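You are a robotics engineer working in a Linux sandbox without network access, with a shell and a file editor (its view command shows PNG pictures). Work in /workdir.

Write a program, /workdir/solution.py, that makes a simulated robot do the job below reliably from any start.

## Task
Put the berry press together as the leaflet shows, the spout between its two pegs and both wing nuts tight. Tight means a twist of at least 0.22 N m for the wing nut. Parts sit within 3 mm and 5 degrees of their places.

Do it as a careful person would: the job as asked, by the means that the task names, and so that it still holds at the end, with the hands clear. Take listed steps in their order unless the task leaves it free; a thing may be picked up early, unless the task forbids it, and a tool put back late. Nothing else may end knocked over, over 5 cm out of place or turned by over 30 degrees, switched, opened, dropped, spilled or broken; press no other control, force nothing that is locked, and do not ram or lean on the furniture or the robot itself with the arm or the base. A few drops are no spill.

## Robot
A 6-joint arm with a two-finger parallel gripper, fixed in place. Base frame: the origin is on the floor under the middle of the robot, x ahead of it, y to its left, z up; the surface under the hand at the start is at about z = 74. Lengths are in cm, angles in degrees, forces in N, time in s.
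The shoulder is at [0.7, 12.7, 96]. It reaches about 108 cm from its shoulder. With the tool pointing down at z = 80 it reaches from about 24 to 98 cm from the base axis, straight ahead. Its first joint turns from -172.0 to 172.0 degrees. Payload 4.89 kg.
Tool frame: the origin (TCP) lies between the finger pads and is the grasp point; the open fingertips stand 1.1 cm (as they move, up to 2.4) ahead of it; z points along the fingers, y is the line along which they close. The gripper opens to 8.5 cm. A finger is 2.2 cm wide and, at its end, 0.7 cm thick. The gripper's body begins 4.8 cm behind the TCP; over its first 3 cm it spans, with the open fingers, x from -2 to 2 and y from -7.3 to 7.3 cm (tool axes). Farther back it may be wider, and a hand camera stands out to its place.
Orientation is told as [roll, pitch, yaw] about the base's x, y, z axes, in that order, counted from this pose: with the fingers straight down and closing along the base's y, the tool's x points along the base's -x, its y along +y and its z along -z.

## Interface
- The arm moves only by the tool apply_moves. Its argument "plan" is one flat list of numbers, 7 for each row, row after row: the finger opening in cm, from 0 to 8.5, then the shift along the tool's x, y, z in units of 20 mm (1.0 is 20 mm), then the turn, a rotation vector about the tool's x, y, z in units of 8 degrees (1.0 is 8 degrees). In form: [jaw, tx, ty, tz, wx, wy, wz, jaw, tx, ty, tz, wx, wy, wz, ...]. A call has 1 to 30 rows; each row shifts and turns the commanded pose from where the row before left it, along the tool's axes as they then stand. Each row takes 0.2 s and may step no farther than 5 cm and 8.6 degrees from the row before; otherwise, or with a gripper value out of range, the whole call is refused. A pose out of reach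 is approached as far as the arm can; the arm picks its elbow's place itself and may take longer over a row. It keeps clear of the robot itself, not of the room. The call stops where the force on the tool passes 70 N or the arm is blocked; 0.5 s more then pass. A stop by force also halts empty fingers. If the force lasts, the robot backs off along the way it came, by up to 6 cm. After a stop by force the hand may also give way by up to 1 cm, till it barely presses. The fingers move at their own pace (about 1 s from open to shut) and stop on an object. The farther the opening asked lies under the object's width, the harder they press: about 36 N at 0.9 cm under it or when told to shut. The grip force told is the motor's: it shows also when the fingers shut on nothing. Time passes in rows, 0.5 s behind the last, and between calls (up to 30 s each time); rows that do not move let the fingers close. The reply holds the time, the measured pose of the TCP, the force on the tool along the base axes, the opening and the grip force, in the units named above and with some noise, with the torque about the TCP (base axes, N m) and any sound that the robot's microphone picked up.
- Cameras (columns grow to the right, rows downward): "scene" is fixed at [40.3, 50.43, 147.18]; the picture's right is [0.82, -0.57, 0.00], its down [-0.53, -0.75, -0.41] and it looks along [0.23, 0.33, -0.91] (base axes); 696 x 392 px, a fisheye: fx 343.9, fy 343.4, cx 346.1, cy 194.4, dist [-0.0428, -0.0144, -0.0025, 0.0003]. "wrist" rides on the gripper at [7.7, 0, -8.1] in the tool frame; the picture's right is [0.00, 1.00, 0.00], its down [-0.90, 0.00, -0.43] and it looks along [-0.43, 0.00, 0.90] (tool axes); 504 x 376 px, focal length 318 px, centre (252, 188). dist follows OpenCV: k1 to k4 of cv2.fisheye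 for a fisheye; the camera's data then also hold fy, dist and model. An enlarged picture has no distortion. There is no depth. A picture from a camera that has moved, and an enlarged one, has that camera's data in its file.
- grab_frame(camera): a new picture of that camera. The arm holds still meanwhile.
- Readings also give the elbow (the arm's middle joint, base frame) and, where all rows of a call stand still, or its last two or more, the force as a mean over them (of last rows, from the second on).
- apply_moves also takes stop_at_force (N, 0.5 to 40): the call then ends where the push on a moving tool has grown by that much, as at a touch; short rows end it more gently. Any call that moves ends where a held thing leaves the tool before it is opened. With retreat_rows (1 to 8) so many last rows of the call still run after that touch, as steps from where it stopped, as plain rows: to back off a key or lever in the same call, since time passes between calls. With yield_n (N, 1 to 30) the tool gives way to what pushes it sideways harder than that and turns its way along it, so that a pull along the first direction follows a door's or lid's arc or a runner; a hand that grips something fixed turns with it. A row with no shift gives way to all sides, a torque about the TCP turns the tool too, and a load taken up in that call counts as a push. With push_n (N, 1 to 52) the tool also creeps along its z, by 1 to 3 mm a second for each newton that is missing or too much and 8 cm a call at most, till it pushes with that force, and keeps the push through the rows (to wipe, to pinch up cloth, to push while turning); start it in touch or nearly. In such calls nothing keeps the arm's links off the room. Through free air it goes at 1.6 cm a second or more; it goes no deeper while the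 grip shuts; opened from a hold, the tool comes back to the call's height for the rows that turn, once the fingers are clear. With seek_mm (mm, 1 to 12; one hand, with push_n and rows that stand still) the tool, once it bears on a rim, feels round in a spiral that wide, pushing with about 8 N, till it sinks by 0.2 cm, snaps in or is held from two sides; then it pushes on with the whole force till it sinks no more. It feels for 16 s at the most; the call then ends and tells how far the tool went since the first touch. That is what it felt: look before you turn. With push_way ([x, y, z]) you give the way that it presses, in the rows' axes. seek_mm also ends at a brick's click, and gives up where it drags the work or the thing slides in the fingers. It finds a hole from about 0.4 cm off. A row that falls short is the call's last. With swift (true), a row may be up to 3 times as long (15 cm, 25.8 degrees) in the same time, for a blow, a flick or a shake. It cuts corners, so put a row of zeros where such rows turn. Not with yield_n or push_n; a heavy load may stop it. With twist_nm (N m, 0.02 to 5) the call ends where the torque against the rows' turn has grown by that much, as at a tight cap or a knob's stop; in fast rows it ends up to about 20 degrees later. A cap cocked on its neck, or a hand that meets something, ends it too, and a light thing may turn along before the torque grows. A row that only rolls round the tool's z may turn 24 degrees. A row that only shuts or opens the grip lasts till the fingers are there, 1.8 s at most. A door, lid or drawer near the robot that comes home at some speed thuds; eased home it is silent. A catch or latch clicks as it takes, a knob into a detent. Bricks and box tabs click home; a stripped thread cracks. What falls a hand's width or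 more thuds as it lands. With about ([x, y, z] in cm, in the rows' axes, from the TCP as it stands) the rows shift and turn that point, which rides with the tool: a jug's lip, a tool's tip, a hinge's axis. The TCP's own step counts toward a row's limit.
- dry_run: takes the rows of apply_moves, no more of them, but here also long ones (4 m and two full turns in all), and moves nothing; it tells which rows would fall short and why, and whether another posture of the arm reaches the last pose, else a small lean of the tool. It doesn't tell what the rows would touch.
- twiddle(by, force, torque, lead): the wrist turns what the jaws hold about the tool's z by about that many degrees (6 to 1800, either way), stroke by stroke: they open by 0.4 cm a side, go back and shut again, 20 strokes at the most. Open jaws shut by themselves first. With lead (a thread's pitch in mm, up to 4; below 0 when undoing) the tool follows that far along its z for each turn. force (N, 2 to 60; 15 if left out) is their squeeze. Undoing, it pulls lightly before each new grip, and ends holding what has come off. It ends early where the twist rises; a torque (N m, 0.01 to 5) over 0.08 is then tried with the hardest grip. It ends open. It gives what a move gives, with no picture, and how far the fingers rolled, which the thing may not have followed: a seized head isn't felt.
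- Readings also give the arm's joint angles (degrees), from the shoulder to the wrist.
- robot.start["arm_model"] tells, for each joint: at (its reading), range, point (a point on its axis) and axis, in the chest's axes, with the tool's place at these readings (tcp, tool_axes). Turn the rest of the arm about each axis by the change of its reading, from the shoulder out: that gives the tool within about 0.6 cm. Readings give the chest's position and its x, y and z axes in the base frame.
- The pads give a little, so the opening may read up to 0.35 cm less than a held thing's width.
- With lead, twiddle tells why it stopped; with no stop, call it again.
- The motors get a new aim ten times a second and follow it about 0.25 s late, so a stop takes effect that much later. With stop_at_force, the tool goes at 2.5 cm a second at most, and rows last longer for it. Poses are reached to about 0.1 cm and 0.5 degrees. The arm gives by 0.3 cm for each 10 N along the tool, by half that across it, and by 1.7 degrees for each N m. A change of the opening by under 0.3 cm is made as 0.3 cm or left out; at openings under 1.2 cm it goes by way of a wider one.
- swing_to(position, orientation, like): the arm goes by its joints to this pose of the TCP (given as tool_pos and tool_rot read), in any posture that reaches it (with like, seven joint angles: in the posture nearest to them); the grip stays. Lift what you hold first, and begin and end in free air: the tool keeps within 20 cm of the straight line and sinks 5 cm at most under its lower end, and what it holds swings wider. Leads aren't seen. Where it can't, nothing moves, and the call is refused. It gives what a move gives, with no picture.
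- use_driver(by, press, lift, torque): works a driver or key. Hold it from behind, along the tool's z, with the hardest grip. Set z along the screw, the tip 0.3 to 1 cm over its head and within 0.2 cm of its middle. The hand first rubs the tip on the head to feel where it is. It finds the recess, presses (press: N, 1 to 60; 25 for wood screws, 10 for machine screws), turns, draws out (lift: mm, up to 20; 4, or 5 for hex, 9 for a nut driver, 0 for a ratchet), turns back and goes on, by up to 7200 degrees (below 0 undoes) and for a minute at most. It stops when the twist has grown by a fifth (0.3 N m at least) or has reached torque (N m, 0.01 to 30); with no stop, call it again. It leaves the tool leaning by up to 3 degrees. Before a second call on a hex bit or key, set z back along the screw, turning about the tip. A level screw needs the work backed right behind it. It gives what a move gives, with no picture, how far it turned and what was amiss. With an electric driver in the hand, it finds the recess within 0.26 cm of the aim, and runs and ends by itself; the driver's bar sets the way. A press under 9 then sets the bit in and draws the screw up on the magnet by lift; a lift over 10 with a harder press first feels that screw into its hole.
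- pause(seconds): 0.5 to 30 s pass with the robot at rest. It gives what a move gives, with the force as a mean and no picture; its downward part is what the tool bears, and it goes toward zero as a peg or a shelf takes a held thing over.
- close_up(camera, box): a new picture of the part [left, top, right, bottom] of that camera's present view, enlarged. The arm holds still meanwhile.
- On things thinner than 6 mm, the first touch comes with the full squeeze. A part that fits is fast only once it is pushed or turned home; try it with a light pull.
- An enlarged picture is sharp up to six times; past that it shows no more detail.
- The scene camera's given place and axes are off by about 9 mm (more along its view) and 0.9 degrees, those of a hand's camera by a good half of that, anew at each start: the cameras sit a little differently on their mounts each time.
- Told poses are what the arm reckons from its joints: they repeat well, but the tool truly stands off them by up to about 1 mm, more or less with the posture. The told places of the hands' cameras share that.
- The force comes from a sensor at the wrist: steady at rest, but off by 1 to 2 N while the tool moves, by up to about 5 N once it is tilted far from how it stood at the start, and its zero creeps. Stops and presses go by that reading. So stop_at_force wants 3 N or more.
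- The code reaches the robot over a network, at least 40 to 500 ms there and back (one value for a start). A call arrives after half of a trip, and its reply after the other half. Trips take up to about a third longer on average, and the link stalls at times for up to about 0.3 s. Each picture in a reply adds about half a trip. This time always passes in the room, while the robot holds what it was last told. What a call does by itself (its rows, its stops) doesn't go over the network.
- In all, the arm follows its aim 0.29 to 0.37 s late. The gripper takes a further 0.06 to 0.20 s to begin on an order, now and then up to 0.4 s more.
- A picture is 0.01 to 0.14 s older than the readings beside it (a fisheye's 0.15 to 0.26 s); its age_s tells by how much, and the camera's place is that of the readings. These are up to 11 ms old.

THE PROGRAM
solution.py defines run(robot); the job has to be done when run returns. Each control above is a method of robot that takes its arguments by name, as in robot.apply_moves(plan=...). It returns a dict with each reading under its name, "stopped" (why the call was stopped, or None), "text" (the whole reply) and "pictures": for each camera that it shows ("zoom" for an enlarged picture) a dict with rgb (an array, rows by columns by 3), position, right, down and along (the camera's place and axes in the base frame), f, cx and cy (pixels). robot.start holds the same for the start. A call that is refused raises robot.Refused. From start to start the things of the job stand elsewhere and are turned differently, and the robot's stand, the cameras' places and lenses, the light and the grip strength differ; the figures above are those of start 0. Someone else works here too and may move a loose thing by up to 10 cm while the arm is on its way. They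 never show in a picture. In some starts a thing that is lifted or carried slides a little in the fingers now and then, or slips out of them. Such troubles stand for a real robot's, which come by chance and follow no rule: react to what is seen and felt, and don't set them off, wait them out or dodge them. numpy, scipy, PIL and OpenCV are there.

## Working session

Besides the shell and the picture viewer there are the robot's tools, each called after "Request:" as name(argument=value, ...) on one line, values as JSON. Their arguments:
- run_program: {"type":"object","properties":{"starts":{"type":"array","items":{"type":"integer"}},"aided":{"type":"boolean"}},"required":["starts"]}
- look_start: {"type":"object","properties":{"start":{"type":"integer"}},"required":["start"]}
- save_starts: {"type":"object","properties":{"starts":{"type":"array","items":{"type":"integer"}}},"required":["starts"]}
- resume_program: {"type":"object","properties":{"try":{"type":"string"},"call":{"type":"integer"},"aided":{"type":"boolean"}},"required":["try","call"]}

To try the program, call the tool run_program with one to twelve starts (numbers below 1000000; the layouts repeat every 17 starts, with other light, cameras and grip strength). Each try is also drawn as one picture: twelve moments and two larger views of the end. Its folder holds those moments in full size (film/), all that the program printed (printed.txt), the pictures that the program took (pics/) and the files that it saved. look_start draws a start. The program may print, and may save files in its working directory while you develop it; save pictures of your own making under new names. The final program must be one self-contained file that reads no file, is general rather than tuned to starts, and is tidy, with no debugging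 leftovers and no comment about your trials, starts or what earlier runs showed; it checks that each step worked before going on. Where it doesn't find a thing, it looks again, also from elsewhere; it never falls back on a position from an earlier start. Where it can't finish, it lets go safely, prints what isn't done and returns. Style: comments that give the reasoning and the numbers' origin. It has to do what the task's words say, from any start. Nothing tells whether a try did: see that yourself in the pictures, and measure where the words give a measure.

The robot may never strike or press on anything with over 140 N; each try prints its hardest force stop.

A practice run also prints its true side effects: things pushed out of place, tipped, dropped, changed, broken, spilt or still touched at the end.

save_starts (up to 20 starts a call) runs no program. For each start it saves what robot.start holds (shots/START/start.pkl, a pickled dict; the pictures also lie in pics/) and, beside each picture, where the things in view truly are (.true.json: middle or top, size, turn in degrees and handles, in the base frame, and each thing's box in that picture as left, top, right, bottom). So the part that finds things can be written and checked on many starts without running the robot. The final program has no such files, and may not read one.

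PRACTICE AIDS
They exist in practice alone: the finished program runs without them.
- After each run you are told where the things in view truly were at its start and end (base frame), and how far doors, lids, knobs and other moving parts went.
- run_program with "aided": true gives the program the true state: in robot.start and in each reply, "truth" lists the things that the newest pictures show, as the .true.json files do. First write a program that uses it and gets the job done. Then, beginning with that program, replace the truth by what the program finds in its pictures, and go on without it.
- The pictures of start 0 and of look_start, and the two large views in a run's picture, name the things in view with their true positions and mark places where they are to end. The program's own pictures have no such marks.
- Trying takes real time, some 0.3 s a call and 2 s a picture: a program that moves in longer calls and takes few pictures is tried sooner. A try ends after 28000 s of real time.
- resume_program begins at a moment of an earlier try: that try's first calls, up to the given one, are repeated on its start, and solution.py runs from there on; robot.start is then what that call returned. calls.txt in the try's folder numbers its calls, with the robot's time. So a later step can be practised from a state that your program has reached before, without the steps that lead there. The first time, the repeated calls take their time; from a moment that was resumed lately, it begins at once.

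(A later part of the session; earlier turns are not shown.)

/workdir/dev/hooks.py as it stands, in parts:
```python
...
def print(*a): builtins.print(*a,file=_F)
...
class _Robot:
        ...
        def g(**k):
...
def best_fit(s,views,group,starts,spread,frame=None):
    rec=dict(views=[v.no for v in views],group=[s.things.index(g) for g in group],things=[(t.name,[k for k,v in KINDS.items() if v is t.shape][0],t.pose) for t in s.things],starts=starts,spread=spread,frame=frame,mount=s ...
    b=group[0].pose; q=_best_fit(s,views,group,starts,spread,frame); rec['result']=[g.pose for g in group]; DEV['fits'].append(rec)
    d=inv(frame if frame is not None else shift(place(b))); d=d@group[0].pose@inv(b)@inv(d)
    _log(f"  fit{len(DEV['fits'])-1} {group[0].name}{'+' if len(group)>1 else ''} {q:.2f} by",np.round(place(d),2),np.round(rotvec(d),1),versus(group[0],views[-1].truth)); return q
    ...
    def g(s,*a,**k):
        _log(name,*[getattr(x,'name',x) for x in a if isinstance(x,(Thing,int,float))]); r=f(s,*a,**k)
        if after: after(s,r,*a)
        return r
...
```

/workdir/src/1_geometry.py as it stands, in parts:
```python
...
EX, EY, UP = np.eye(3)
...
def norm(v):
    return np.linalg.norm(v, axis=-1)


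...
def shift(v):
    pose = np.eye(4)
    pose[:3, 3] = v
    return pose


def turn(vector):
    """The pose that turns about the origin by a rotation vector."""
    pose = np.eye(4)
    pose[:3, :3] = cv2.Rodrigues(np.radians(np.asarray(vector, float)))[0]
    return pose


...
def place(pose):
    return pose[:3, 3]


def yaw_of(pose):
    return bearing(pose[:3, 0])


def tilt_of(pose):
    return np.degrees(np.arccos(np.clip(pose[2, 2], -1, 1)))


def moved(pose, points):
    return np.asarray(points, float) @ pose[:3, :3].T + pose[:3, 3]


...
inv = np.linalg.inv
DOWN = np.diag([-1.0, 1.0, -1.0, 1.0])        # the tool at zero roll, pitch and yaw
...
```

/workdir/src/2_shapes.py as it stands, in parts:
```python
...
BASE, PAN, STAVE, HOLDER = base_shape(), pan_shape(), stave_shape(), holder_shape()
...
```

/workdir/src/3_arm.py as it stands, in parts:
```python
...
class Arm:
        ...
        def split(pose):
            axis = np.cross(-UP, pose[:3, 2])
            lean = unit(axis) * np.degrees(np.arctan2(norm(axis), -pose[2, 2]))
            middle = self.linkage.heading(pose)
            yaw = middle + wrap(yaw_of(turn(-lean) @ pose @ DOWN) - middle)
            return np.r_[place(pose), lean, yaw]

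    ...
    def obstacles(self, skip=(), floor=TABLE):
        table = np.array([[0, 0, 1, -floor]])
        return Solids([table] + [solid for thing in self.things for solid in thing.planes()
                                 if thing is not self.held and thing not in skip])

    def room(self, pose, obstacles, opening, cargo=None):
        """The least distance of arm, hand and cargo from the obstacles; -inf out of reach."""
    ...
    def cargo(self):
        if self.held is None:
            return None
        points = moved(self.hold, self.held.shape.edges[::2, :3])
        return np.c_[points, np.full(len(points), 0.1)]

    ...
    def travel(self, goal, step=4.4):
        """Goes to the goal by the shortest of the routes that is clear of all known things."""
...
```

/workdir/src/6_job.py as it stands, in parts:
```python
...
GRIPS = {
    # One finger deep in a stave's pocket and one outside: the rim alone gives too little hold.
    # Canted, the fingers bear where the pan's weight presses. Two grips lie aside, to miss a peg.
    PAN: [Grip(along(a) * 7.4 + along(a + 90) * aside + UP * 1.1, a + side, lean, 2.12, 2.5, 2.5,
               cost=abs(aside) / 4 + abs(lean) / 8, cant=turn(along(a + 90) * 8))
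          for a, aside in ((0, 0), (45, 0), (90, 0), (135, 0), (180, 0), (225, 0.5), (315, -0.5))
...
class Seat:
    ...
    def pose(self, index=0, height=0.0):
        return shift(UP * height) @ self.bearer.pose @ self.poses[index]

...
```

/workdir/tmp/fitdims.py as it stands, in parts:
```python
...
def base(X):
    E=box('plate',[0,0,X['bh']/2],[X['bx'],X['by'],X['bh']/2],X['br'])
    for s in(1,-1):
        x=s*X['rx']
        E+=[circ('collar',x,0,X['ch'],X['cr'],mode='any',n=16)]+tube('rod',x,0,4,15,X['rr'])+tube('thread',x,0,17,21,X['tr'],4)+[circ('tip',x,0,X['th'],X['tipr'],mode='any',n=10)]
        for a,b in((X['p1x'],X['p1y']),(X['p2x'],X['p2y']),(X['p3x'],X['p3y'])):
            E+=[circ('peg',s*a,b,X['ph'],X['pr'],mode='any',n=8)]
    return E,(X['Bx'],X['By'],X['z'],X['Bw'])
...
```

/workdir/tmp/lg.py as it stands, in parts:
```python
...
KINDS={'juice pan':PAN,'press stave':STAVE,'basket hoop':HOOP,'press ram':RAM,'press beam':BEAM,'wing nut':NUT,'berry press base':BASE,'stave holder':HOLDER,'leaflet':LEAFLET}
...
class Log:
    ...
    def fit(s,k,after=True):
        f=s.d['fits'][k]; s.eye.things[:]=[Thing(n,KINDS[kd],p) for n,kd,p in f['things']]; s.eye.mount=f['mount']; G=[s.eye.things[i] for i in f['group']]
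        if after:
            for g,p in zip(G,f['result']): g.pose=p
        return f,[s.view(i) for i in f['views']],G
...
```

Request:
run_program(starts=[9,7,8,11], aided=true)

```text
start 9: the program ran to its end; ended at 874 s after 541 calls; force stops 0; side effects: none; picture: runs/055_start9/film.png
truly, at the start (base frame, cm): juice pan middle [83.8, -57.8, 75.4], turned 176.0 degrees; press stave middle [57.9, 6.4, 80.3], turned 8.0 degrees; press stave middle [58.5, 1.5, 80.3], turned 8.0 degrees; press stave middle [59.2, -3.5, 80.3], turned 8.0 degrees; press stave middle [59.9, -8.4, 80.3], turned 8.0 degrees; press stave middle [64.6, 7.3, 80.3], turned 8.0 degrees; press stave middle [65.3, 2.4, 80.3], turned 8.0 degrees; press stave middle [65.9, -2.6, 80.3], turned 8.0 degrees; press stave middle [66.6, -7.6, 80.3], turned 8.0 degrees; basket hoop middle [95.7, -2.6, 75.1], turned -160.0 degrees; press ram middle [79.9, 18.1, 80.0], turned -123.0 degrees; press beam middle [54.1, -63.9, 75.1], turned -109.0 degrees; wing nut middle [64.2, -64.8, 75.2], turned -141.0 degrees; wing nut middle [74.4, -76.3, 75.2], turned 177.0 degrees
truly, at the end (base frame, cm): juice pan middle [72.7, -28.5, 78.0], turned -90.0 degrees; press stave middle [68.9, -28.4, 82.5], turned 89.0 degrees; press stave middle [70.6, -24.5, 82.5], turned 45.0 degrees; press stave middle [78.6, -32.6, 82.5], turned -135.0 degrees; press stave middle [74.5, -22.8, 82.5], turned 0.0 degrees; press stave middle [70.6, -32.5, 82.5], turned -45.0 degrees; press stave middle [78.6, -24.5, 82.5], turned -45.0 degrees; press stave middle [80.3, -28.6, 82.5], turned -90.0 degrees; press stave middle [74.5, -34.2, 82.5], turned 180.0 degrees; basket hoop middle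 [98.0, -1.5, 75.1], turned -160.0 degrees; press ram middle [79.9, 18.1, 80.0], turned -123.0 degrees; press beam middle [54.1, -63.9, 75.1], turned -109.0 degrees; wing nut middle [64.2, -64.8, 75.2], turned -141.0 degrees; wing nut middle [74.4, -76.3, 75.2], turned 177.0 degrees; berry press base middle [74.5, -28.5, 84.8], turned -90.0 degrees; stave holder middle [62.2, -0.6, 75.4], turned -82.0 degrees

start 7: the program ran to its end; ended at 1291 s after 742 calls; force stops 0; side effects: none; picture: runs/055_start7/film.png
truly, at the start (base frame, cm): juice pan middle [72.6, 18.5, 75.4], turned -41.0 degrees; press stave middle [20.6, 48.7, 80.3], turned 47.0 degrees; press stave middle [24.2, 45.3, 80.3], turned 47.0 degrees; press stave middle [27.9, 41.8, 80.3], turned 47.0 degrees; press stave middle [31.5, 38.4, 80.3], turned 47.0 degrees; press stave middle [25.3, 53.7, 80.3], turned 47.0 degrees; press stave middle [28.9, 50.2, 80.3], turned 47.0 degrees; press stave middle [32.6, 46.8, 80.3], turned 47.0 degrees; press stave middle [36.2, 43.3, 80.3], turned 47.0 degrees; basket hoop middle [46.7, 61.0, 75.1], turned 97.0 degrees; press ram middle [36.8, 78.5, 80.0], turned 151.0 degrees; press beam middle [82.3, 10.2, 75.1], turned 46.0 degrees; wing nut middle [73.5, -7.8, 75.2], turned -164.0 degrees; wing nut middle [98.9, 13.0, 75.2], turned 37.0 degrees
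truly, at the end (base frame, cm): juice pan middle [53.7, 34.7, 78.0], turned -45.0 degrees; press stave middle [50.9, 31.9, 82.5], turned 135.0 degrees; press stave middle [49.3, 35.9, 82.5], turned 90.0 degrees; press stave middle [60.7, 36.0, 82.5], turned -90.0 degrees; press stave middle [51.0, 39.9, 82.5], turned 45.0 degrees; press stave middle [55.1, 30.3, 82.5], turned 0.0 degrees; press stave middle [54.9, 41.7, 82.5], turned -180.0 degrees; press stave middle [59.0, 40.0, 82.5], turned -45.0 degrees; press stave middle [59.0, 32.0, 82.5], turned -135.0 degrees; basket hoop middle [53.8, 59.6, 75.1], turned 84.0 degrees; press ram middle [36.8, 78.5, 80.0], turned 151.0 degrees; press beam middle [82.3, 10.2, 75.1], turned 46.0 degrees; wing nut middle [73.5, -7.8, 75.2], turned -164.0 degrees; wing nut middle [98.9, 13.0, 75.2], turned 37.0 degrees; berry press base middle [55.1, 36.1, 84.8], turned -45.0 degrees; leaflet middle [85.0, 51.8, 87.3], turned -43.0 degrees

start 8: the program ran to its end; ended at 664 s after 494 calls; force stops 0; side effects: none; picture: runs/055_start8/film.png
truly, at the start (base frame, cm): juice pan middle [82.7, 24.1, 75.4], turned -46.0 degrees; press stave middle [36.8, 57.0, 80.3], turned 36.0 degrees; press stave middle [39.8, 52.9, 80.3], turned 36.0 degrees; press stave middle [42.7, 48.9, 80.3], turned 36.0 degrees; press stave middle [45.6, 44.8, 80.3], turned 36.0 degrees; press stave middle [42.4, 60.9, 80.3], turned 36.0 degrees; press stave middle [45.3, 56.9, 80.3], turned 36.0 degrees; press stave middle [48.2, 52.8, 80.3], turned 36.0 degrees; press stave middle [51.1, 48.8, 80.3], turned 36.0 degrees; basket hoop middle [58.0, 67.7, 75.1], turned -101.0 degrees; press ram middle [27.7, 69.9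, 80.0], turned -103.0 degrees; press beam middle [94.6, 14.8, 75.1], turned 42.0 degrees; wing nut middle [75.8, -10.8, 75.2], turned 96.0 degrees; wing nut middle [103.0, 13.6, 75.2], turned -78.0 degrees; berry press base middle [65.8, 39.6, 84.8], turned -45.0 degrees
truly, at the end (base frame, cm): juice pan middle [64.5, 38.3, 78.0], turned -45.0 degrees; press stave middle [36.8, 57.0, 80.3], turned 36.0 degrees; press stave middle [39.8, 52.9, 80.3], turned 36.0 degrees; press stave middle [42.7, 48.9, 80.3], turned 36.0 degrees; press stave middle [45.6, 44.8, 80.3], turned 36.0 degrees; press stave middle [42.4, 60.9, 80.3], turned 36.0 degrees; press stave middle [45.3, 56.9, 80.3], turned 36.0 degrees; press stave middle [48.2, 52.8, 80.3], turned 36.0 degrees; press stave middle [84.1, 25.3, 79.5], turned 134.0 degrees; basket hoop middle [58.0, 67.7, 75.1], turned -101.0 degrees; press ram middle [27.7, 69.9, 80.0], turned -103.0 degrees; press beam middle [94.6, 14.8, 75.1], turned 42.0 degrees; wing nut middle [75.8, -10.8, 75.2], turned 96.0 degrees; wing nut middle [103.0, 13.6, 75.2], turned -78.0 degrees; berry press base middle [65.8, 39.6, 84.8], turned -45.0 degrees

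start 11: the program ran to its end; ended at 1843 s after 1063 calls; force stops 0; side effects: none; picture: runs/055_start11/film.png
truly, at the start (base frame, cm): juice pan middle [87.4, 19.4, 75.4], turned 135.0 degrees; press stave middle [37.6, 55.6, 80.3], turned 29.0 degrees; press stave middle [40.0, 51.2, 80.3], turned 29.0 degrees; press stave middle [42.4, 46.8, 80.3], turned 29.0 degrees; press stave middle [44.8, 42.4, 80.3], turned 29.0 degrees; press stave middle [43.6, 58.9, 80.3], turned 29.0 degrees; press stave middle [46.0, 54.5, 80.3], turned 29.0 degrees; press stave middle [48.3, 50.1, 80.3], turned 29.0 degrees; press stave middle [50.7, 45.7, 80.3], turned 29.0 degrees; basket hoop middle [62.5, 63.2, 75.1], turned 65.0 degrees; press ram middle [48.0, 74.9, 80.0], turned -149.0 degrees; press beam middle [93.2, 6.0, 75.1], turned 47.0 degrees; wing nut middle [83.8, -14.1, 75.2], turned -61.0 degrees; wing nut middle [94.8, -5.6, 75.2], turned -44.0 degrees
truly, at the end (base frame, cm): juice pan middle [64.2, 30.3, 78.0], turned -50.0 degrees; press stave middle [61.2, 27.8, 82.5], turned 129.0 degrees; press stave middle [59.9, 31.9, 82.5], turned 84.0 degrees; press stave middle [71.2, 31.0, 82.5], turned -96.0 degrees; press stave middle [61.8, 35.7, 82.5], turned 40.0 degrees; press stave middle [65.0, 25.8, 82.5], turned -6.0 degrees; press stave middle [66.0, 37.1, 82.5], turned 174.0 degrees; press stave middle [69.9, 35.1, 82.5], turned -51.0 degrees; press stave middle [69.2, 27.1, 82.5], turned -141.0 degrees; basket hoop middle [65.6, 31.5, 87.2], turned 38.0 degrees; press ram middle [65.5, 31.4, 84.8], turned 161.0 degrees; press beam middle [65.6, 31.4, 91.9], turned -50.0 degrees; wing nut middle [58.9, 39.4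, 94.2], turned 64.0 degrees; wing nut middle [72.3, 23.5, 94.2], turned 145.0 degrees; berry press base middle [65.6, 31.5, 84.8], turned -50.0 degrees; leaflet middle [92.5, 48.5, 87.3], turned -41.0 degrees
```

```bash
cd /workdir && cat > sb.sh <<'E'
#!/bin/bash
# ./sb.sh RUN [regex]: setbacks with their context
grep -E "Setback|SLIP|AROUND|CRASH|Error|Not |short|The press|make_handy|park${2:+|$2}" /workdir/runs/$1/dev.txt | sed -E 's/ +/ /g; s/np.float64//g' | cut -c1-${W:-170}
E
chmod +x sb.sh; for k in 9 7 8 11; do echo "--- $k"; ./sb.sh 055_start$k | head -32; done
```

```text
--- 9
[61 96s v19] make_handy pan
[75 120s v20] park
The stave stopped 1.3 cm short of its place.
Setback: the hoop does not hang in the fingers as it should.
[356 564s v71] park
[364 582s v71] AROUND [('hoop', 95.7, -2.5, 75.1, -160.0, 0)]
Setback: the hoop does not hang in the fingers as it should.
[391 626s v78] park
[399 641s v78] AROUND [('hoop', 95.8, -2.4, 75.1, -160.0, 0)]
Setback: the hoop does not hang in the fingers as it should.
[425 681s v85] park
[433 697s v85] AROUND [('hoop', 96.3, -2.3, 75.1, -160.0, 0)]
Setback: the hoop does not hang in the fingers as it should.
[460 737s v92] park
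[468 753s v92] AROUND [('hoop', 96.8, -2.0, 75.1, -160.0, 0)]
Setback: the hoop does not hang in the fingers as it should.
[495 798s v99] park
[503 813s v99] AROUND [('hoop', 97.5, -1.8, 75.1, -160.0, 0)]
Setback: the hoop does not hang in the fingers as it should.
[531 857s v106] park
[539 872s v106] AROUND [('hoop', 98.0, -1.5, 75.1, -160.0, 0)]
Not done: put the hoop on, put the ram in, put the beam on, run the wing nuts on, tighten the wing nuts, look it over.
--- 7
Setback: the hoop does not hang in the fingers as it should.
[324 586s v64] park
[331 601s v64] AROUND []
Setback: the hoop does not hang in the fingers as it should.
[407 722s v86] park
[414 736s v86] AROUND []
Setback: the hoop does not hang in the fingers as it should.
[488 861s v108] park
[495 876s v108] AROUND []
Setback: the hoop does not hang in the fingers as it should.
[570 999s v130] park
[578 1017s v130] AROUND []
Setback: the hoop does not hang in the fingers as it should.
[652 1137s v152] park
[659 1152s v152] AROUND []
Setback: the hoop does not hang in the fingers as it should.
[733 1274s v174] park
[740 1288s v174] AROUND []
Not done: put the hoop on, put the ram in, put the beam on, run the wing nuts on, tighten the wing nuts, look it over.
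--- 8
The stave stopped 1.3 cm short of its place.
The stave stopped 2.6 cm short of its place.
The stave stopped 0.4 cm short of its place.
Setback: the stave does not go in.
[143 208s v36] park
[156 234s v38] AROUND [('stave', 84.1, 25.3, 79.5, 134.0, 0)]
Setback: the stave is not to be found.
[224 322s v59] AROUND [('stave', 84.1, 25.3, 79.5, 134.0, 0)]
Setback: the stave is not to be found.
[291 407s v80] AROUND [('stave', 84.1, 25.3, 79.5, 134.0, 0)]
Setback: the stave is not to be found.
[358 492s v101] AROUND [('stave', 84.1, 25.3, 79.5, 134.0, 0)]
Setback: the stave is not to be found.
[425 578s v122] AROUND [('stave', 84.1, 25.3, 79.5, 134.0, 0)]
Setback: the stave is not to be found.
[492 663s v143] AROUND [('stave', 84.1, 25.3, 79.5, 134.0, 0)]
Not done: stand the staves in, put the hoop on, put the ram in, put the beam on, run the wing nuts on, tighten the wing nuts, look it over.
--- 11
Setback: the base is not where it was.
[78 142s v22] park
[86 164s v22] AROUND []
Setback: the fingers met something over the pan.
[108 196s v27] AROUND [('pan', 82.3, 11.5, 75.4, 134.0, 0)]
The stave stopped 1.3 cm short of its place.
Setback: the hoop does not hang in the fingers as it should.
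[373 646s v78] park
[381 666s v78] AROUND []
Setback: the hoop does not hang in the fingers as it should.
[456 780s v100] park
[464 800s v100] AROUND []
The press is together and both wing nuts are tight.
```

```bash
cd /workdir && ls -l --time-style=full-iso runs/055_start*/state*.pkl runs/055_start*/log.pkl | awk '{print $7,$9}' | cut -c1-8,19- | grep -E "state1\.|state10|state13|log" | tr '\n' ' '; echo; for k in 9 7 11; do echo "--- $k"; sed -n '/STEP 10/,/AROUND/p' runs/055_start$k/dev.txt | cut -c1-190; done
```

```text
04:20:06 runs/055_start11/log.pkl 03:46:15 runs/055_start11/state1.pkl 03:56:06 runs/055_start11/state10.pkl 04:06:31 runs/055_start11/state13.pkl 04:05:34 runs/055_start7/log.pkl 03:46:23 runs/055_start7/state1.pkl 03:54:35 runs/055_start7/state10.pkl 03:56:14 runs/055_start8/log.pkl 03:46:09 runs/055_start8/state1.pkl 04:00:01 runs/055_start9/log.pkl 03:46:07 runs/055_start9/state1.pkl 03:54:37 runs/055_start9/state10.pkl 
--- 9
[334 525s v66] ==== STEP 10 fit_hoop
[334 525s v66] locate hoop
[339 533s v68]   fit53 hoop 0.87 by [-0.33 -0.    0.  ] [  0.    0.  -16.5] err(-0.03,-0.11,0.05 w-0.5 t0.0/0)
[339 533s v68] take hoop
[343 541s v69]   fit54 hoop 0.78 by [0.02 0.1  0.  ] [0.  0.  0.1] err(-0.01,-0.01,0.05 w-0.4 t0.0/0)
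[350 552s v69]   grip 6 w8.48 cost 0.5 at [95.7 -2.6 80.7]
[350 552s v69] put 0
[350 552s v69] aim_at 0
[355 562s v71]   fit55 hoop 0.53 by [ 0.2  -0.05  1.92] [0.4 0.2 0.1] err(-21.99,-25.92,14.02 w-20.7 t0.7/0)
Setback: the hoop does not hang in the fingers as it should.
[355 562s v71] recover
[356 564s v71] park
[360 575s v71]    > stopped in row 15: FORCE [95.68, -2.69, 76.68] [0.2, 0.3, 2.7] -0.05 8.48
[364 582s v71] AROUND [('hoop', 95.7, -2.5, 75.1, -160.0, 0)]
--- 7
[299 544s v59] ==== STEP 10 fit_hoop
[299 544s v59] locate hoop
[304 552s v61]   fit47 hoop 0.82 by [-0.03  0.01  0.  ] [  0.    0.  -29.1] err(-0.16,-0.15,0.05 w-0.1 t0.0/0)
[304 552s v61] take hoop
[308 558s v62]   fit48 hoop 0.87 by [-0.04 -0.01  0.  ] [0. 0. 0.] err(-0.20,-0.16,0.05 w-0.1 t0.0/0)
[318 574s v62]   grip 3 w8.48 cost 0.5 at [46.5 60.8 80.7]
[318 574s v62] put 0
[318 574s v62] aim_at 0
[320 574s v62]    > heard: thud [55.53, 36.1, 92.06] [-0.4, -1.0, -0.2] -0.01 8.51
[323 583s v64]   fit49 hoop 0.36 by [-0.42  0.13  1.71] [-0.5 -2.3 -0.1] err(1.13,-23.69,13.72 w7.3 t2.4/0)
Setback: the hoop does not hang in the fingers as it should.
[323 583s v64] recover
[324 586s v64] park
[331 601s v64] AROUND []
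--- 11
[351 608s v73] ==== STEP 10 fit_hoop
[351 608s v73] locate hoop
[356 616s v75]   fit57 hoop 0.87 by [-0.01 -0.03  0.  ] [  0.    0.  -16.3] err(0.04,0.04,0.05 w-0.3 t0.0/0)
[356 616s v75] take hoop
[360 624s v76]   fit58 hoop 0.85 by [ 0.01 -0.    0.  ] [ 0.   0.  -0.1] err(0.05,0.04,0.05 w-0.4 t0.0/0)
[367 635s v76]   grip 9 w8.48 cost 0.5 at [62.5 63.2 80.7]
[367 635s v76] put 0
[367 635s v76] aim_at 0
[372 644s v78]   fit59 hoop 0.46 by [ 0.21 -0.17  1.84] [ 0.1  1.2 -0.1] err(3.08,-32.39,14.03 w20.5 t1.5/0)
Setback: the hoop does not hang in the fingers as it should.
[372 644s v78] recover
[373 646s v78] park
[381 666s v78] AROUND []
```

```bash
cd /workdir && sed -n '/STEP 2 /,/AROUND/p' runs/055_start8/dev.txt | cut -c1-190; echo ---; sed -n '/STEP 1 /,/STEP 2 /p' runs/055_start11/dev.txt | cut -c1-190
```

```text
[92 145s v25] ==== STEP 2 fit_stave 0
[92 145s v25] locate stave holder
[96 150s v27]   fit14 stave holder+ 0.84 by [-0.34 -0.    0.  ] [0.  0.  1.8] err(0.02,-0.06,0.00 w-0.2 t0.0/0)
[96 150s v27] take stave
[100 157s v28]   fit15 stave 0.95 by [-0.02 -0.03  0.  ] [ 0.  0. -0.] err(0.05,-0.07,0.00 w-0.2 t0.0/0)
[110 172s v28]   grip 8 w3.8 cost 0.8 at [51.  49.  90.1]
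[110 172s v28] put 1
[110 172s v28] aim_at 1
[114 178s v30]   fit16 stave 0.79 by [-0.11 -0.01 -0.02] [-0.2  0.1  0.1] err(0.02,-0.05,0.04 w0.5 t0.2/1)
[114 178s v30]   fit17 pan 0.86 by [0.01 0.02 0.01] [-0.  -0.  -0.2] err(0.03,-0.06,0.10 w0.0 t0.3/0)
[114 178s v30]   load [1.2, 0.2, -0.7] 40.5 3.81
[119 182s v30]    > stopped in row 7: FORCE [69.63, 35.92, 89.51] [1.7, 0.4, 0.4] -0.04 3.81
[120 184s v30]    > stopped in row 3: FORCE [69.6, 35.89, 89.5] [2.5, 0.1, 0.4] -0.03 3.81
The stave stopped 1.3 cm short of its place.
[121 187s v30] aim_at 1
[125 189s v32]   fit18 stave 0.90 by [-0.29 -0.09 -0.34] [-0.8  2.3  0.2] err(-0.02,-0.05,0.46 w0.1 t2.0/0)
[125 189s v32]   fit19 pan 0.86 by [-0.02  0.    0.  ] [-0.   0.  -0.1] err(0.01,-0.06,0.11 w-0.0 t0.3/0)
[128 190s v34]   fit20 stave 0.80 by [-0.13 -0.01 -0.06] [-0.1  1.   0.2] err(0.01,-0.09,0.55 w-0.1 t0.5/3)
[128 190s v34]   fit21 pan 0.86 by [ 0.02 -0.01  0.  ] [-0.   0.   0.1] err(0.04,-0.06,0.11 w0.1 t0.3/0)
[128 190s v34]   load [2.0, 0.3, -0.5] 41.0 3.81
[133 195s v34]    > stopped in row 3: FORCE [69.48, 36.16, 90.31] [1.6, 0.9, 0.3] -0.07 3.81
[134 196s v34]    > stopped in row 3: FORCE [69.47, 36.17, 90.31] [1.7, 0.8, 0.4] -0.07 3.81
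The stave stopped 2.6 cm short of its place.
[135 199s v34] aim_at 1
[139 200s v36]   fit22 stave 0.85 by [0.09 0.02 0.09] [ 0.3 -0.7 -0.1] err(0.00,-0.04,0.43 w0.3 t1.3/4)
[139 200s v36]   fit23 pan 0.87 by [-0.03 -0.01 -0.  ] [ 0.  -0.   0.1] err(0.01,-0.07,0.11 w0.1 t0.3/0)
[139 200s v36]   load [2.0, 0.3, -0.9] 40.6 3.81
[141 202s v36]    > stopped in row 11: FORCE [69.4, 36.15, 88.15] [2.0, 0.9, 0.7] -0.06 3.81
[142 205s v36]    > stopped in row 3: FORCE [69.39, 36.15, 88.15] [2.0, 0.6, 0.8] -0.06 3.81
The stave stopped 0.4 cm short of its place.
Setback: the stave does not go in.
[143 208s v36] recover
[143 208s v36] park
[143 208s v36] put 0
[143 208s v36] aim_at 0
[147 215s v38]   fit24 stave 0.88 by [-0.02 -0.02  0.56] [ 0.1  0.5 -0. ] err(0.09,-0.22,-0.11 w-0.4 t0.6/2)
[147 215s v38]   fit25 stave holder 0.00 by [0. 0. 0.] [ 0.  0. -0.] err(0.02,-0.06,0.00 w-0.2 t0.0/0)
[152 227s v38]    > stopped in row 15: FORCE [83.52, 24.76, 85.12] [2.1, 0.3, -0.1] 0.06 3.81
[156 234s v38] AROUND [('stave', 84.1, 25.3, 79.5, 134.0, 0)]
---
[57 88s v17] ==== STEP 1 fit_pan
[57 88s v17] locate pan
[62 106s v19]   fit8 pan 0.82 by [-0.11 -0.01  0.  ] [  0.    0.  149.4] err(0.01,-0.07,0.02 w-0.6 t0.0/0)
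[62 106s v19] take pan
[66 114s v20]   fit9 pan 0.80 by [0.   0.01 0.  ] [0.  0.  0.2] err(0.01,-0.06,0.02 w-0.4 t0.0/0)
[71 124s v20]   grip 20 w2.12 cost 0.0 at [80.6 12.6 81.4]
[71 124s v20] put 0
[71 124s v20] aim_at 0
[77 139s v22]   fit10 pan 0.56 by [-0.09 -0.04  1.13] [-0.2 -0.2  0.1] err(-0.22,-0.30,-1.09 w0.2 t0.4/3)
[77 139s v22]   fit11 base 0.14 by [-0.01 -0.   -0.  ] [ 0.  0. -0.] err(0.13,1.01,-0.00 w5.0 t0.0/0)
Setback: the base is not where it was.
[77 139s v22] recover
[78 142s v22] park
[86 164s v22] AROUND []
[86 164s v22] locate base
[91 171s v24]   fit12 base 0.83 by [-0.29 -0.31  0.  ] [ 0.   0.  -1.6] err(-0.03,-0.04,0.00 w0.4 t0.0/0)
[91 171s v24] locate pan
[95 175s v26]   fit13 pan 0.83 by [-0.02  0.04  0.  ] [  0.    0.  148.3] err(-0.04,0.00,0.02 w0.3 t0.0/0)
[95 175s v26] take pan
[99 185s v27]   fit14 pan 0.90 by [0.03 0.01 0.  ] [0.  0.  0.4] err(-0.02,0.02,0.02 w0.7 t0.0/0)
[104 190s v27]    > stopped in row 9: FORCE [80.3, 12.56, 78.82] [0.1, 0.7, 0.2] -0.01 2.48
[105 193s v27]    > stopped in row 3: FORCE [80.29, 12.55, 78.82] [-0.8, 0.5, 1.5] -0.03 2.48
Setback: the fingers met something over the pan.
[105 194s v27] recover
[108 196s v27] AROUND [('pan', 82.3, 11.5, 75.4, 134.0, 0)]
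[108 196s v27] locate base
[113 205s v29]   fit15 base 0.81 by [-0.1  -0.12  0.  ] [ 0.   0.  -1.6] err(0.00,-0.04,0.00 w0.4 t0.0/0)
[113 205s v29] locate pan
[119 211s v31]   fit16 pan 0.83 by [-0.12  0.1   0.  ] [  0.    0.  148.9] err(0.00,0.01,0.02 w-0.1 t0.0/0)
[119 211s v31] take pan
[123 218s v32]   fit17 pan 0.82 by [0.01 0.01 0.  ] [0.  0.  0.1] err(0.01,0.02,0.02 w-0.0 t0.0/0)
[128 228s v32]   grip 20 w2.12 cost 0.0 at [75.5  4.9 81.5]
[128 228s v32] put 0
[128 228s v32] aim_at 0
[134 244s v34]   fit18 pan 0.89 by [ 0.01 -0.22 -0.03] [-0.2  0.1  0. ] err(0.04,0.00,0.02 w0.2 t0.1/1)
[134 244s v34]   fit19 base 0.89 by [0.05 0.02 0.  ] [ 0.  0. -0.] err(0.05,-0.01,0.00 w0.4 t0.0/0)
[134 244s v34]   load [0.3, 0.4, -3.9] 39.5 2.11
[138 248s v34]    > stopped in row 8: FORCE [71.41, 36.36, 80.13] [-1.9, -0.4, -2.5] -0.02 2.11
[140 253s v34] inspect
[151 275s v37]   fit20 base 0.81 by [-0.05 -0.01 -0.03] [ 0.  0. -0.] err(0.00,-0.03,-0.03 w0.4 t0.0/0)
[151 275s v37] TRUE pan(-0.02,-0.03,0.01 w-0 t0)
[151 275s v37]   fit21 pan 0.88 by [-0.05 -0.04  0.07] [-0.  -0.  -0.1] err(-0.02,-0.03,0.07 w0.3 t0.0/0)
[151 275s v37]   placed? pan True [0.1  0.02]
[151 275s v37] ==== STEP 2 fit_stave 0
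```

```bash
cd /workdir && for k in 9 11; do grep -B11 -A11 "stave stopped" runs/055_start$k/dev.txt | grep -vE "put|aim_at|take" | cut -c1-150; echo; done; for k in 9 7 11; do grep -E "STEP [2-9]|grip|placed" runs/055_start$k/dev.txt | sed -E 's/^\[[^]]*\] *//; s/==== STEP [0-9]+ fit_stave/\n/; s/ at \[.*//; s/placed\? stave//' | tr -d '\n' | cut -c1-700; echo; done; python3 tmp/lg.py 055_start8 3 1 f16 f17 f18 f20 f22 f24
```

```text
[299 478s v60] ==== STEP 9 fit_stave 270
[303 484s v61]   fit47 stave 0.92 by [0.06 0.02 0.  ] [0.  0.  0.3] err(-0.03,-0.03,0.00 w-0.3 t0.0/0)
[311 496s v61]   grip 4 w1.0 cost 0.0 at [57.8  6.4 89.9]
[315 502s v63]   fit48 stave 0.93 by [-0.01 -0.01 -0.07] [ 0.1  0.3 -0. ] err(-0.02,-0.04,0.06 w0.3 t0.5/1)
[315 502s v63]   fit49 pan 0.91 by [ 0.01 -0.01 -0.  ] [-0.  0.  0.] err(-0.05,-0.03,0.12 w-0.5 t0.1/0)
[315 502s v63]   load [-0.5, 0.1, 0.1] 29.9 1.0
[320 507s v63]    > stopped in row 8: FORCE [68.75, -28.53, 89.44] [0.1, -0.6, 1.6] 0.02 1.0
[321 509s v63]    > stopped in row 3: FORCE [68.76, -28.5, 89.4] [-0.5, -0.2, 0.5] -0.01 1.0
The stave stopped 1.3 cm short of its place.
[326 514s v65]   fit50 stave 0.85 by [ 0.02 -0.01 -0.04] [-0.2  0.  -0. ] err(-0.04,-0.00,0.03 w-0.2 t0.1/0)
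[326 514s v65]   fit51 pan 0.89 by [0.02 0.01 0.01] [-0. -0. -0.] err(-0.03,-0.03,0.13 w-0.5 t0.1/0)
[326 514s v65]   load [0.4, 0.2, 0.3] 29.2 1.0
[331 518s v65]    > stopped in row 11: FORCE [68.81, -28.42, 88.06] [0.0, -0.5, 1.3] 0.0 1.0
[334 525s v66]   fit52 stave 0.93 by [-0.01  0.01  0.  ] [-0.1 -0.1 -0. ] err(-0.11,-0.07,0.10 w0.5 t0.2/0)
[334 525s v66]   placed? stave True [0.02 0.19]
[334 525s v66] ==== STEP 10 fit_hoop
[334 525s v66] locate hoop
[339 533s v68]   fit53 hoop 0.87 by [-0.33 -0.    0.  ] [  0.    0.  -16.5] err(-0.03,-0.11,0.05 w-0.5 t0.0/0)

[223 398s v51] ==== STEP 5 fit_stave 45
[227 406s v52]   fit35 stave 0.95 by [0.01 0.03 0.  ] [ 0.  0. -0.] err(-0.01,0.04,0.00 w-0.4 t0.0/0)
[235 418s v52]   grip 4 w1.0 cost 0.0 at [42.4 46.8 89.8]
[240 430s v54]   fit36 stave 0.92 by [-0.01  0.   -0.03] [ 0.1 -1.1  0. ] err(-0.01,-0.09,0.06 w-0.5 t1.3/0)
[240 430s v54]   fit37 pan 0.88 by [0.04 0.02 0.01] [0. 0. 0.] err(0.03,-0.01,0.11 w0.4 t0.0/0)
[240 430s v54]   load [0.3, 0.3, 0.1] 39.9 0.99
[245 435s v54]    > stopped in row 8: FORCE [71.31, 31.03, 89.38] [0.6, 0.8, 0.8] 0.01 0.99
[246 437s v54]    > stopped in row 3: FORCE [71.31, 31.02, 89.38] [0.2, 0.7, 1.8] 0.02 0.99
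The stave stopped 1.3 cm short of its place.
[251 442s v56]   fit38 stave 0.90 by [ 0.05 -0.01  0.01] [ 0.1  0.5 -0. ] err(-0.03,0.02,-0.03 w-0.4 t0.8/1)
[251 442s v56]   fit39 pan 0.86 by [-0.02  0.04 -0.01] [-0.   0.  -0.1] err(0.01,0.03,0.09 w0.4 t0.0/0)
[251 442s v56]   load [0.3, 0.4, -0.7] 39.9 0.99
[256 446s v56]    > stopped in row 11: FORCE [71.26, 31.03, 88.04] [-0.3, 0.5, 1.0] 0.01 0.99
[259 453s v57]   fit40 stave 0.93 by [-0. -0.  0.] [-0.1 -0.  -0. ] err(0.05,-0.07,0.08 w-0.7 t0.1/0)
[259 453s v57]   placed? stave True [0.01 0.11]
[259 453s v57] ==== STEP 6 fit_stave 135
[264 464s v58]   fit41 stave 0.96 by [0.02 0.02 0.  ] [0. 0. 0.] err(-0.03,-0.02,0.00 w-0.4 t0.0/0)
[272 477s v58]   grip 4 w1.0 cost 0.0 at [45.9 54.5 89.8]

grip 62 w2.12 cost 1.4grip 60 w2.12 cost 0.1placed? pan True [0.08 0.09] 0grip 6 w3.8 cost 0.8 True [0.03 0.2 ] 180grip 6 w3.8 cost 0.8 True [0.01 0.08] 90grip 4 w1.0 cost 0.0 True [0.05 0.2 ] 45grip 4 w1.0 cost 0.0 True [0.04 0.32] 135grip 3 w1.0 cost 0.5 True [0.02 0.21] 225grip 4 w1.0 cost 0.0 True [0.05 0.36] 315grip 4 w1.0 cost 0.0 True [0.03 0.18] 270grip 4 w1.0 cost 0.0 True [0.02 0.19]grip 6 w8.48 cost 0.5grip 20 w8.48 cost 0.5grip 23 w8.48 cost 0.5grip 23 w8.48 cost 0.5grip 9 w8.48 cost 0.5grip 23 w8.48 cost 0.5

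grip 20 w2.12 cost 0.0placed? pan True [0.19 0.24] 0grip 6 w3.8 cost 0.8 True [0.06 0.15] 180grip 6 w3.8 cost 0.8 True [0.05 0.21] 90grip 4 w1.0 cost 0.0 True [0.02 0.2 ] 45grip 4 w1.0 cost 0.0 True [0.08 0.16] 135grip 4 w1.0 cost 0.0 True [0.04 0.22] 225grip 4 w1.0 cost 0.0 True [0.02 0.21] 315grip 4 w1.0 cost 0.0 True [0.06 0.3 ] 270grip 4 w1.0 cost 0.0 True [0.02 0.21]grip 3 w8.48 cost 0.5grip 0 w8.48 cost 0.5grip 11 w8.48 cost 0.5grip 17 w8.48 cost 0.5grip 21 w8.48 cost 0.5grip 0 w8.48 cost 0.5

grip 20 w2.12 cost 0.0grip 20 w2.12 cost 0.0placed? pan True [0.1  0.02] 0grip 6 w3.8 cost 0.8 True [0.04 0.37] 180grip 6 w3.8 cost 0.8 True [0.02 0.2 ] 90grip 4 w1.0 cost 0.0 True [0.06 0.52] 45grip 4 w1.0 cost 0.0 True [0.01 0.11] 135grip 4 w1.0 cost 0.0 True [0.02 0.16] 225grip 4 w1.0 cost 0.0 True [0.01 0.05] 315grip 4 w1.0 cost 0.0 True [0.03 0.32] 270grip 4 w1.0 cost 0.0 True [0.04 0.24]grip 9 w8.48 cost 0.5grip 6 w8.48 cost 0.5grip 20 w8.48 cost 0.5grip 2 w3.2 cost 0.0placed? ram True [0.06 0.04]grip 2 w3.6 cost 0.0placed? beam True [0.18 0.27]grip 25 w2.16 cost 0.5grip 3 w2.16 cost 0.0
```

View /workdir/tmp/m.png

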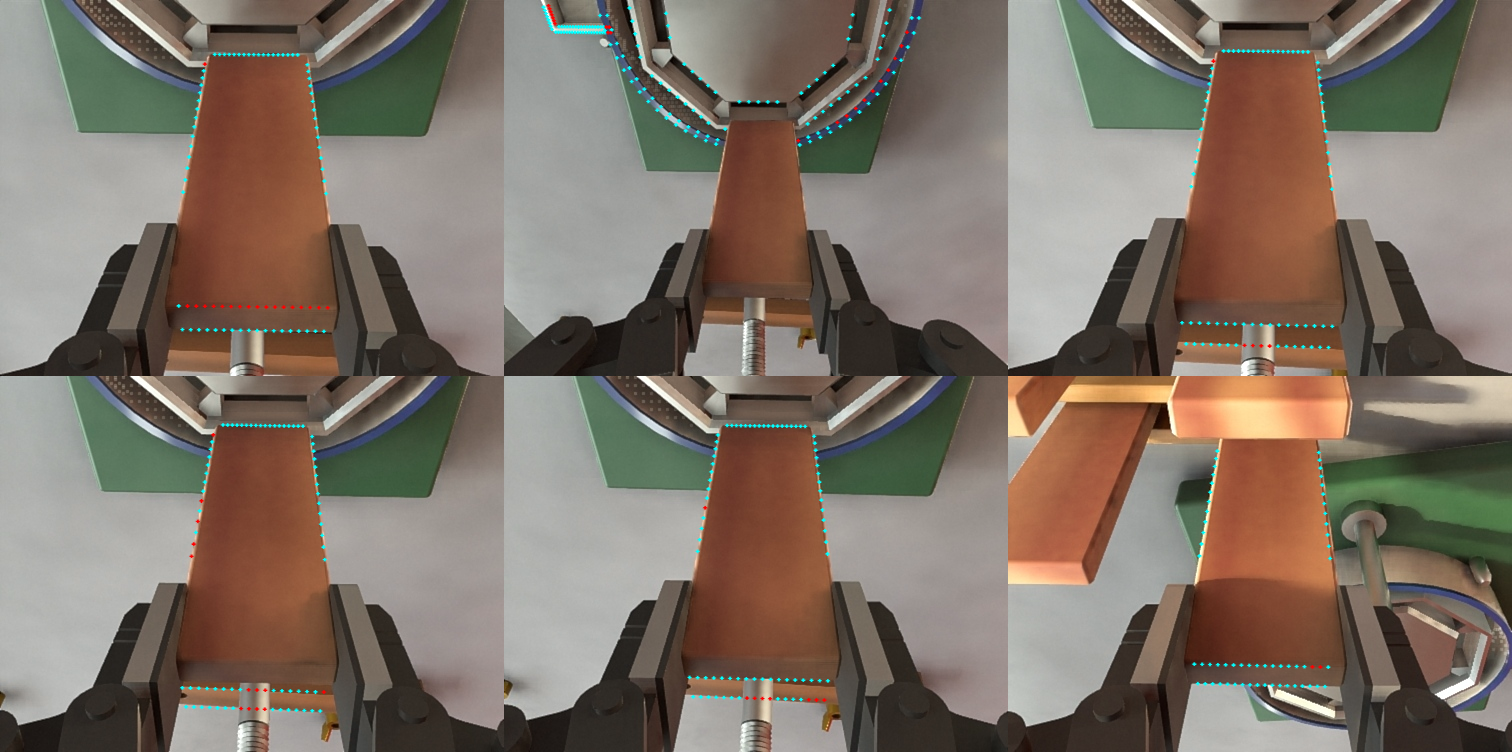

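```bash
cd /workdir && sed -n 66,80p runs/055_start11/calls.txt | cut -c1-200; python3 - <<'E'
exec(open('/workdir/tmp/lg.py').read().split("if __name__")[0])
L=Log('055_start11')
for i in (19,20,21,22): print(i,place(L.d['views'][i]['tool']),[(t['name'],t['centre'],t['yaw'],t['tilt']) for t in L.d['views'][i]['truth'] if 'base' in t['name'] or 'pan' in t['name']])
f,V,G=L.fit(9); arm=L.arm; pan=G[0]; base=[t for t in arm.things if t.shape is BASE][0]; g=GRIPS[PAN][20]
arm.aim=shift(UP*4)@pan.pose@g.pose; arm.held=pan; arm.hold=inv(g.pose); arm.jaw=0; arm.reading=dict(arm.reading,finger_gap=2.1)
arm.robot.dry_run=lambda plan:{'text':''}; P=[]; arm.follow=lambda path:P.extend(path)
goal=base.pose@shift(UP*(2.6+3.1))@g.pose; a0=arm.aim; arm.travel(goal,3.0); ob=arm.obstacles(); c=arm.cargo()
for p in P: print(place(p),round(yaw_of(p@DOWN)),round(arm.room(p,ob,2.1,c),1),end=' | ')
E
ls runs/055_start11/film | head -20
```

```text
66 114.4 s close_up
67 116.2 s apply_moves
68 117.2 s apply_moves
69 120.0 s apply_moves
70 121.7 s apply_moves
71 123.9 s apply_moves
72 124.4 s dry_run
73 131.3 s apply_moves
74 138.2 s apply_moves
75 139.2 s apply_moves
76 139.3 s grab_frame
77 139.6 s grab_frame
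78 141.7 s apply_moves
79 142.1 s dry_run
80 149.0 s apply_moves
19 [ 82.89  17.94 104.14] [('juice pan', [87.4, 19.4, 75.4], 135.0, 0), ('berry press base', [65.8, 32.5, 84.8], -45.0, 0)]
20 [80.51 12.91 83.52] [('juice pan', [87.4, 19.4, 75.4], 135.0, 0), ('berry press base', [65.8, 32.5, 84.8], -45.0, 0)]
21 [71.16 38.1  83.16] [('juice pan', [64.5, 31.6, 81.1], -45.0, 3), ('berry press base', [65.6, 31.5, 84.8], -50.0, 0)]
22 [71.16 38.1  83.16] [('juice pan', [64.5, 31.6, 81.1], -45.0, 3), ('berry press base', [65.6, 31.5, 84.8], -50.0, 0)]
[80.74 12.66 81.81] -45 4.2 | [81.08 12.71 82.71] -45 4.7 | [81.63 12.8  84.14] -45 4.6 | [82.35 12.91 86.  ] -45 4.5 | [83.18 13.04 88.17] -45 4.7 | [84.08 13.18 90.5 ] -45 5.3 | [84.97 13.32 92.83] -45 6.4 | [85.81 13.45 95.  ] -45 7.2 | [86.52 13.56 96.87] -45 8.7 | [87.07 13.65 98.3 ] -45 9.9 | [87.42 13.7  99.2 ] -45 10.2 | [87.53 13.72 99.5 ] -45 10.3 | [87.51 13.76 99.5 ] -45 10.3 | [87.43 13.88 99.5 ] -44 10.2 | [87.3  14.07 99.5 ] -43 10.2 | [87.11 14.35 99.5 ] -41 10.1 | [86.88 14.69 99.5 ] -38 9.9 | [86.6  15.11 99.5 ] -35 9.2 | [86.27 15.6  99.5 ] -31 8.5 | [85.9  16.15 99.5 ] -27 7.6 | [85.48 16.77 99.5 ] -23 6.6 | [85.03 17.45 99.5 ] -18 5.6 | [84.53 18.18 99.5 ] -12 4.4 | [84.01 18.96 99.5 ] -6 3.1 | [83.45 19.79 99.5 ] 0 2.2 | [82.87 20.65 99.5 ] 6 2.0 | [82.27 21.55 99.5 ] 13 1.8 | [81.64 22.48 99.5 ] 20 1.8 | [81.   23.43 99.5 ] 27 1.6 | [80.36 24.39 99.5 ] 34 1.6 | [79.7  25.36 99.5 ] 41 1.6 | [79.04 26.34 99.5 ] 48 1.9 | [78.39 27.32 99.5 ] 56 2.0 | [77.74 28.28 99.5 ] 63 2.0 | [77.1  29.23 99.5 ] 70 2.1 | [76.48 30.16 99.5 ] 77 2.2 | [75.87 31.05 99.5 ] 84 2.6 | [75.29 31.92 99.5 ] 90 2.8 | [74.74 32.75 99.5 ] 96 2.9 | [74.21 33.53 99.5 ] 102 2.8 | [73.72 34.26 99.5 ] 107 2.5 | [73.26 34.93 99.5 ] 112 2.4 | [72.85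 35.55 99.5 ] 117 2.5 | [72.47 36.11 99.5 ] 121 2.7 | [72.14 36.6  99.5 ] 125 2.8 | [71.86 37.01 99.5 ] 128 2.9 | [71.63 37.36 99.5 ] 130 2.9 | [71.45 37.63 99.5 ] 132 3.0 | [71.32 37.83 99.5 ] 134 3.1 | [71.24 37.95 99.5 ] 135 3.1 | [71.21 37.99 99.5 ] 135 3.1 | [71.21 37.99 99.1 ] 135 2.8 | [71.21 37.99 97.95] 135 1.6 | [71.21 37.99 96.14] 135 1.6 | [71.21 37.99 93.87] 135 1.6 | [71.21 37.99 91.35] 135 1.6 | [71.21 37.99 88.84] 135 1.6 | [71.21 37.99 86.56] 135 1.6 | [71.21 37.99 84.76] 135 1.6 | [71.21 37.99 83.6 ] 135 1.6 | [71.21 37.99 83.2 ] 135 1.5 | 00_0s.png
01_61s.png
02_120s.png
03_196s.png
04_296s.png
05_460s.png
06_744s.png
07_887s.png
08_1091s.png
09_1344s.png
10_1656s.png
11_1843s.png
```

```bash
cd /workdir && cat > tmp/t_h.py <<'E'
exec(open('/workdir/tmp/lg.py').read().split("if __name__")[0])
def tmid(th):
    c=np.vstack(th.shape.corners); m=(c.min(0)+c.max(0))/2
    return moved(th.pose,[0,-1.8,1.42] if th.shape is PAN else m)
def err(th,T):
    T=[t for t in T if KINDS.get(t['name']) is th.shape]
    if not T: return np.full(4,np.nan)
    t=min(T,key=lambda t:norm(tmid(th)-t['centre'])); return np.r_[tmid(th)-t['centre'],tilt_of(th.pose)-t['tilt']]
E0=STAVE.edges.copy(); R={}
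for run in ('055_start9','055_start7','055_start8','055_start11'):
    L=Log(run)
    for k,f in enumerate(L.d['fits']):
        if f['frame'] is None or len(f['starts'])!=4: continue
        f,V,G=L.fit(k,False); th=G[0]; tool=f['frame']; p0=f['starts'][0]; o=[]
        for name in ('old','nocrease','more'):
            STAVE.edges[:]=E0
            if name!='old': STAVE.edges[:,13]=0
            st=f['starts'] if name!='more' else [tool@shift(UP*s)@turn([a,b,0])@inv(tool)@p0 for s in (0,.6,1.2,1.8) for a,b in ((0,0),(4,0),(-4,0),(0,8),(0,-8))]
            q=L.eye.best_fit(V,G,st,f['spread'],tool); e=err(th,V[0].truth); R.setdefault((th.name,name),[]).append(np.r_[q,e]); o.append(f'{name} {q:.2f} {e}')
        if th.name!='hoop' and (th.name!='stave' or run[-1]=='8'): print(run[-2:],k,th.name,*o[(th.name!='stave'):],sep=' | ')
for key,v in R.items():
    if key[0]=='stave': v=np.array(v); print(key,len(v),'q min %.2f'%v[:,0].min(),'rms',np.sqrt(np.nanmean(v[:,1:]**2,0)))
E
python3 tmp/t_h.py
```

```text
t9 | 12 | pan | nocrease 0.89 [-0.07 -0.07  0.14  0.54] | more 0.89 [-0.07 -0.07  0.14  0.54]
t9 | 14 | pan | nocrease 0.90 [-0.11 -0.09  0.18  0.09] | more 0.90 [-0.11 -0.09  0.18  0.09]
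t7 | 10 | pan | nocrease 0.86 [ 0.05 -0.12  0.04  0.65] | more 0.86 [ 0.05 -0.12  0.04  0.65]
t8 | 10 | pan | nocrease 0.89 [ 0.03 -0.05  0.04  0.12] | more 0.89 [ 0.03 -0.05  0.04  0.12]
t8 | 16 | stave | old 0.78 [ 0.02 -0.05  0.04 -0.76] | nocrease 0.92 [ 0.02 -0.05  0.04 -0.74] | more 0.92 [ 0.02 -0.05  0.04 -0.74]
t8 | 18 | stave | old 0.90 [-0.02 -0.05  0.46  2.  ] | nocrease 0.94 [-0.   -0.07  0.04  0.36] | more 0.94 [-0.   -0.07  0.04  0.36]
t8 | 20 | stave | old 0.79 [-0.   -0.07  0.56 -2.56] | nocrease 0.89 [ 0.18 -0.22  0.04 -2.42] | more 0.90 [ 0.14 -0.17 -0.06 -1.07]
t8 | 22 | stave | old 0.85 [ 0.02 -0.05  0.42 -2.75] | nocrease 0.95 [ 0.17 -0.17 -0.1  -1.62] | more 0.96 [ 0.13 -0.13 -0.06 -1.19]
t8 | 24 | stave | old 0.89 [ 0.09 -0.22 -0.11 -1.37] | nocrease 0.93 [ 0.32 -0.49 -0.27 -1.89] | more 0.93 [ 0.32 -0.49 -0.27 -1.89]
11 | 10 | pan | nocrease 0.59 [-0.15 -0.16 -0.53 -1.57] | more 0.69 [ 0.1   0.06 -0.69  0.58]
11 | 18 | pan | nocrease 0.89 [ 0.04  0.    0.02 -0.85] | more 0.89 [ 0.04  0.    0.02 -0.85]
11 | 112 | ram | nocrease 0.81 [ 0.06 -0.03  0.02  0.16] | more 0.81 [ 0.06 -0.03  0.02  0.16]
11 | 118 | beam | nocrease 0.96 [-0.01  0.05  0.1   0.02] | more 0.96 [-0.01  0.05  0.1   0.02]
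11 | 124 | wing nut | nocrease 0.90 [-0.02  0.    0.04  0.33] | more 0.90 [-0.02  0.    0.04  0.33]
11 | 132 | wing nut | nocrease 0.89 [-0.02  0.02  0.08 -0.71] | more 0.89 [-0.02  0.02  0.08 -0.71]
('stave', 'old') 31 q min 0.78 rms [0.08 0.08 0.17 0.95]
('stave', 'nocrease') 31 q min 0.89 rms [0.12 0.12 0.24 0.82]
('stave', 'more') 31 q min 0.90 rms [0.17 0.21 0.26 1.8 ]
```

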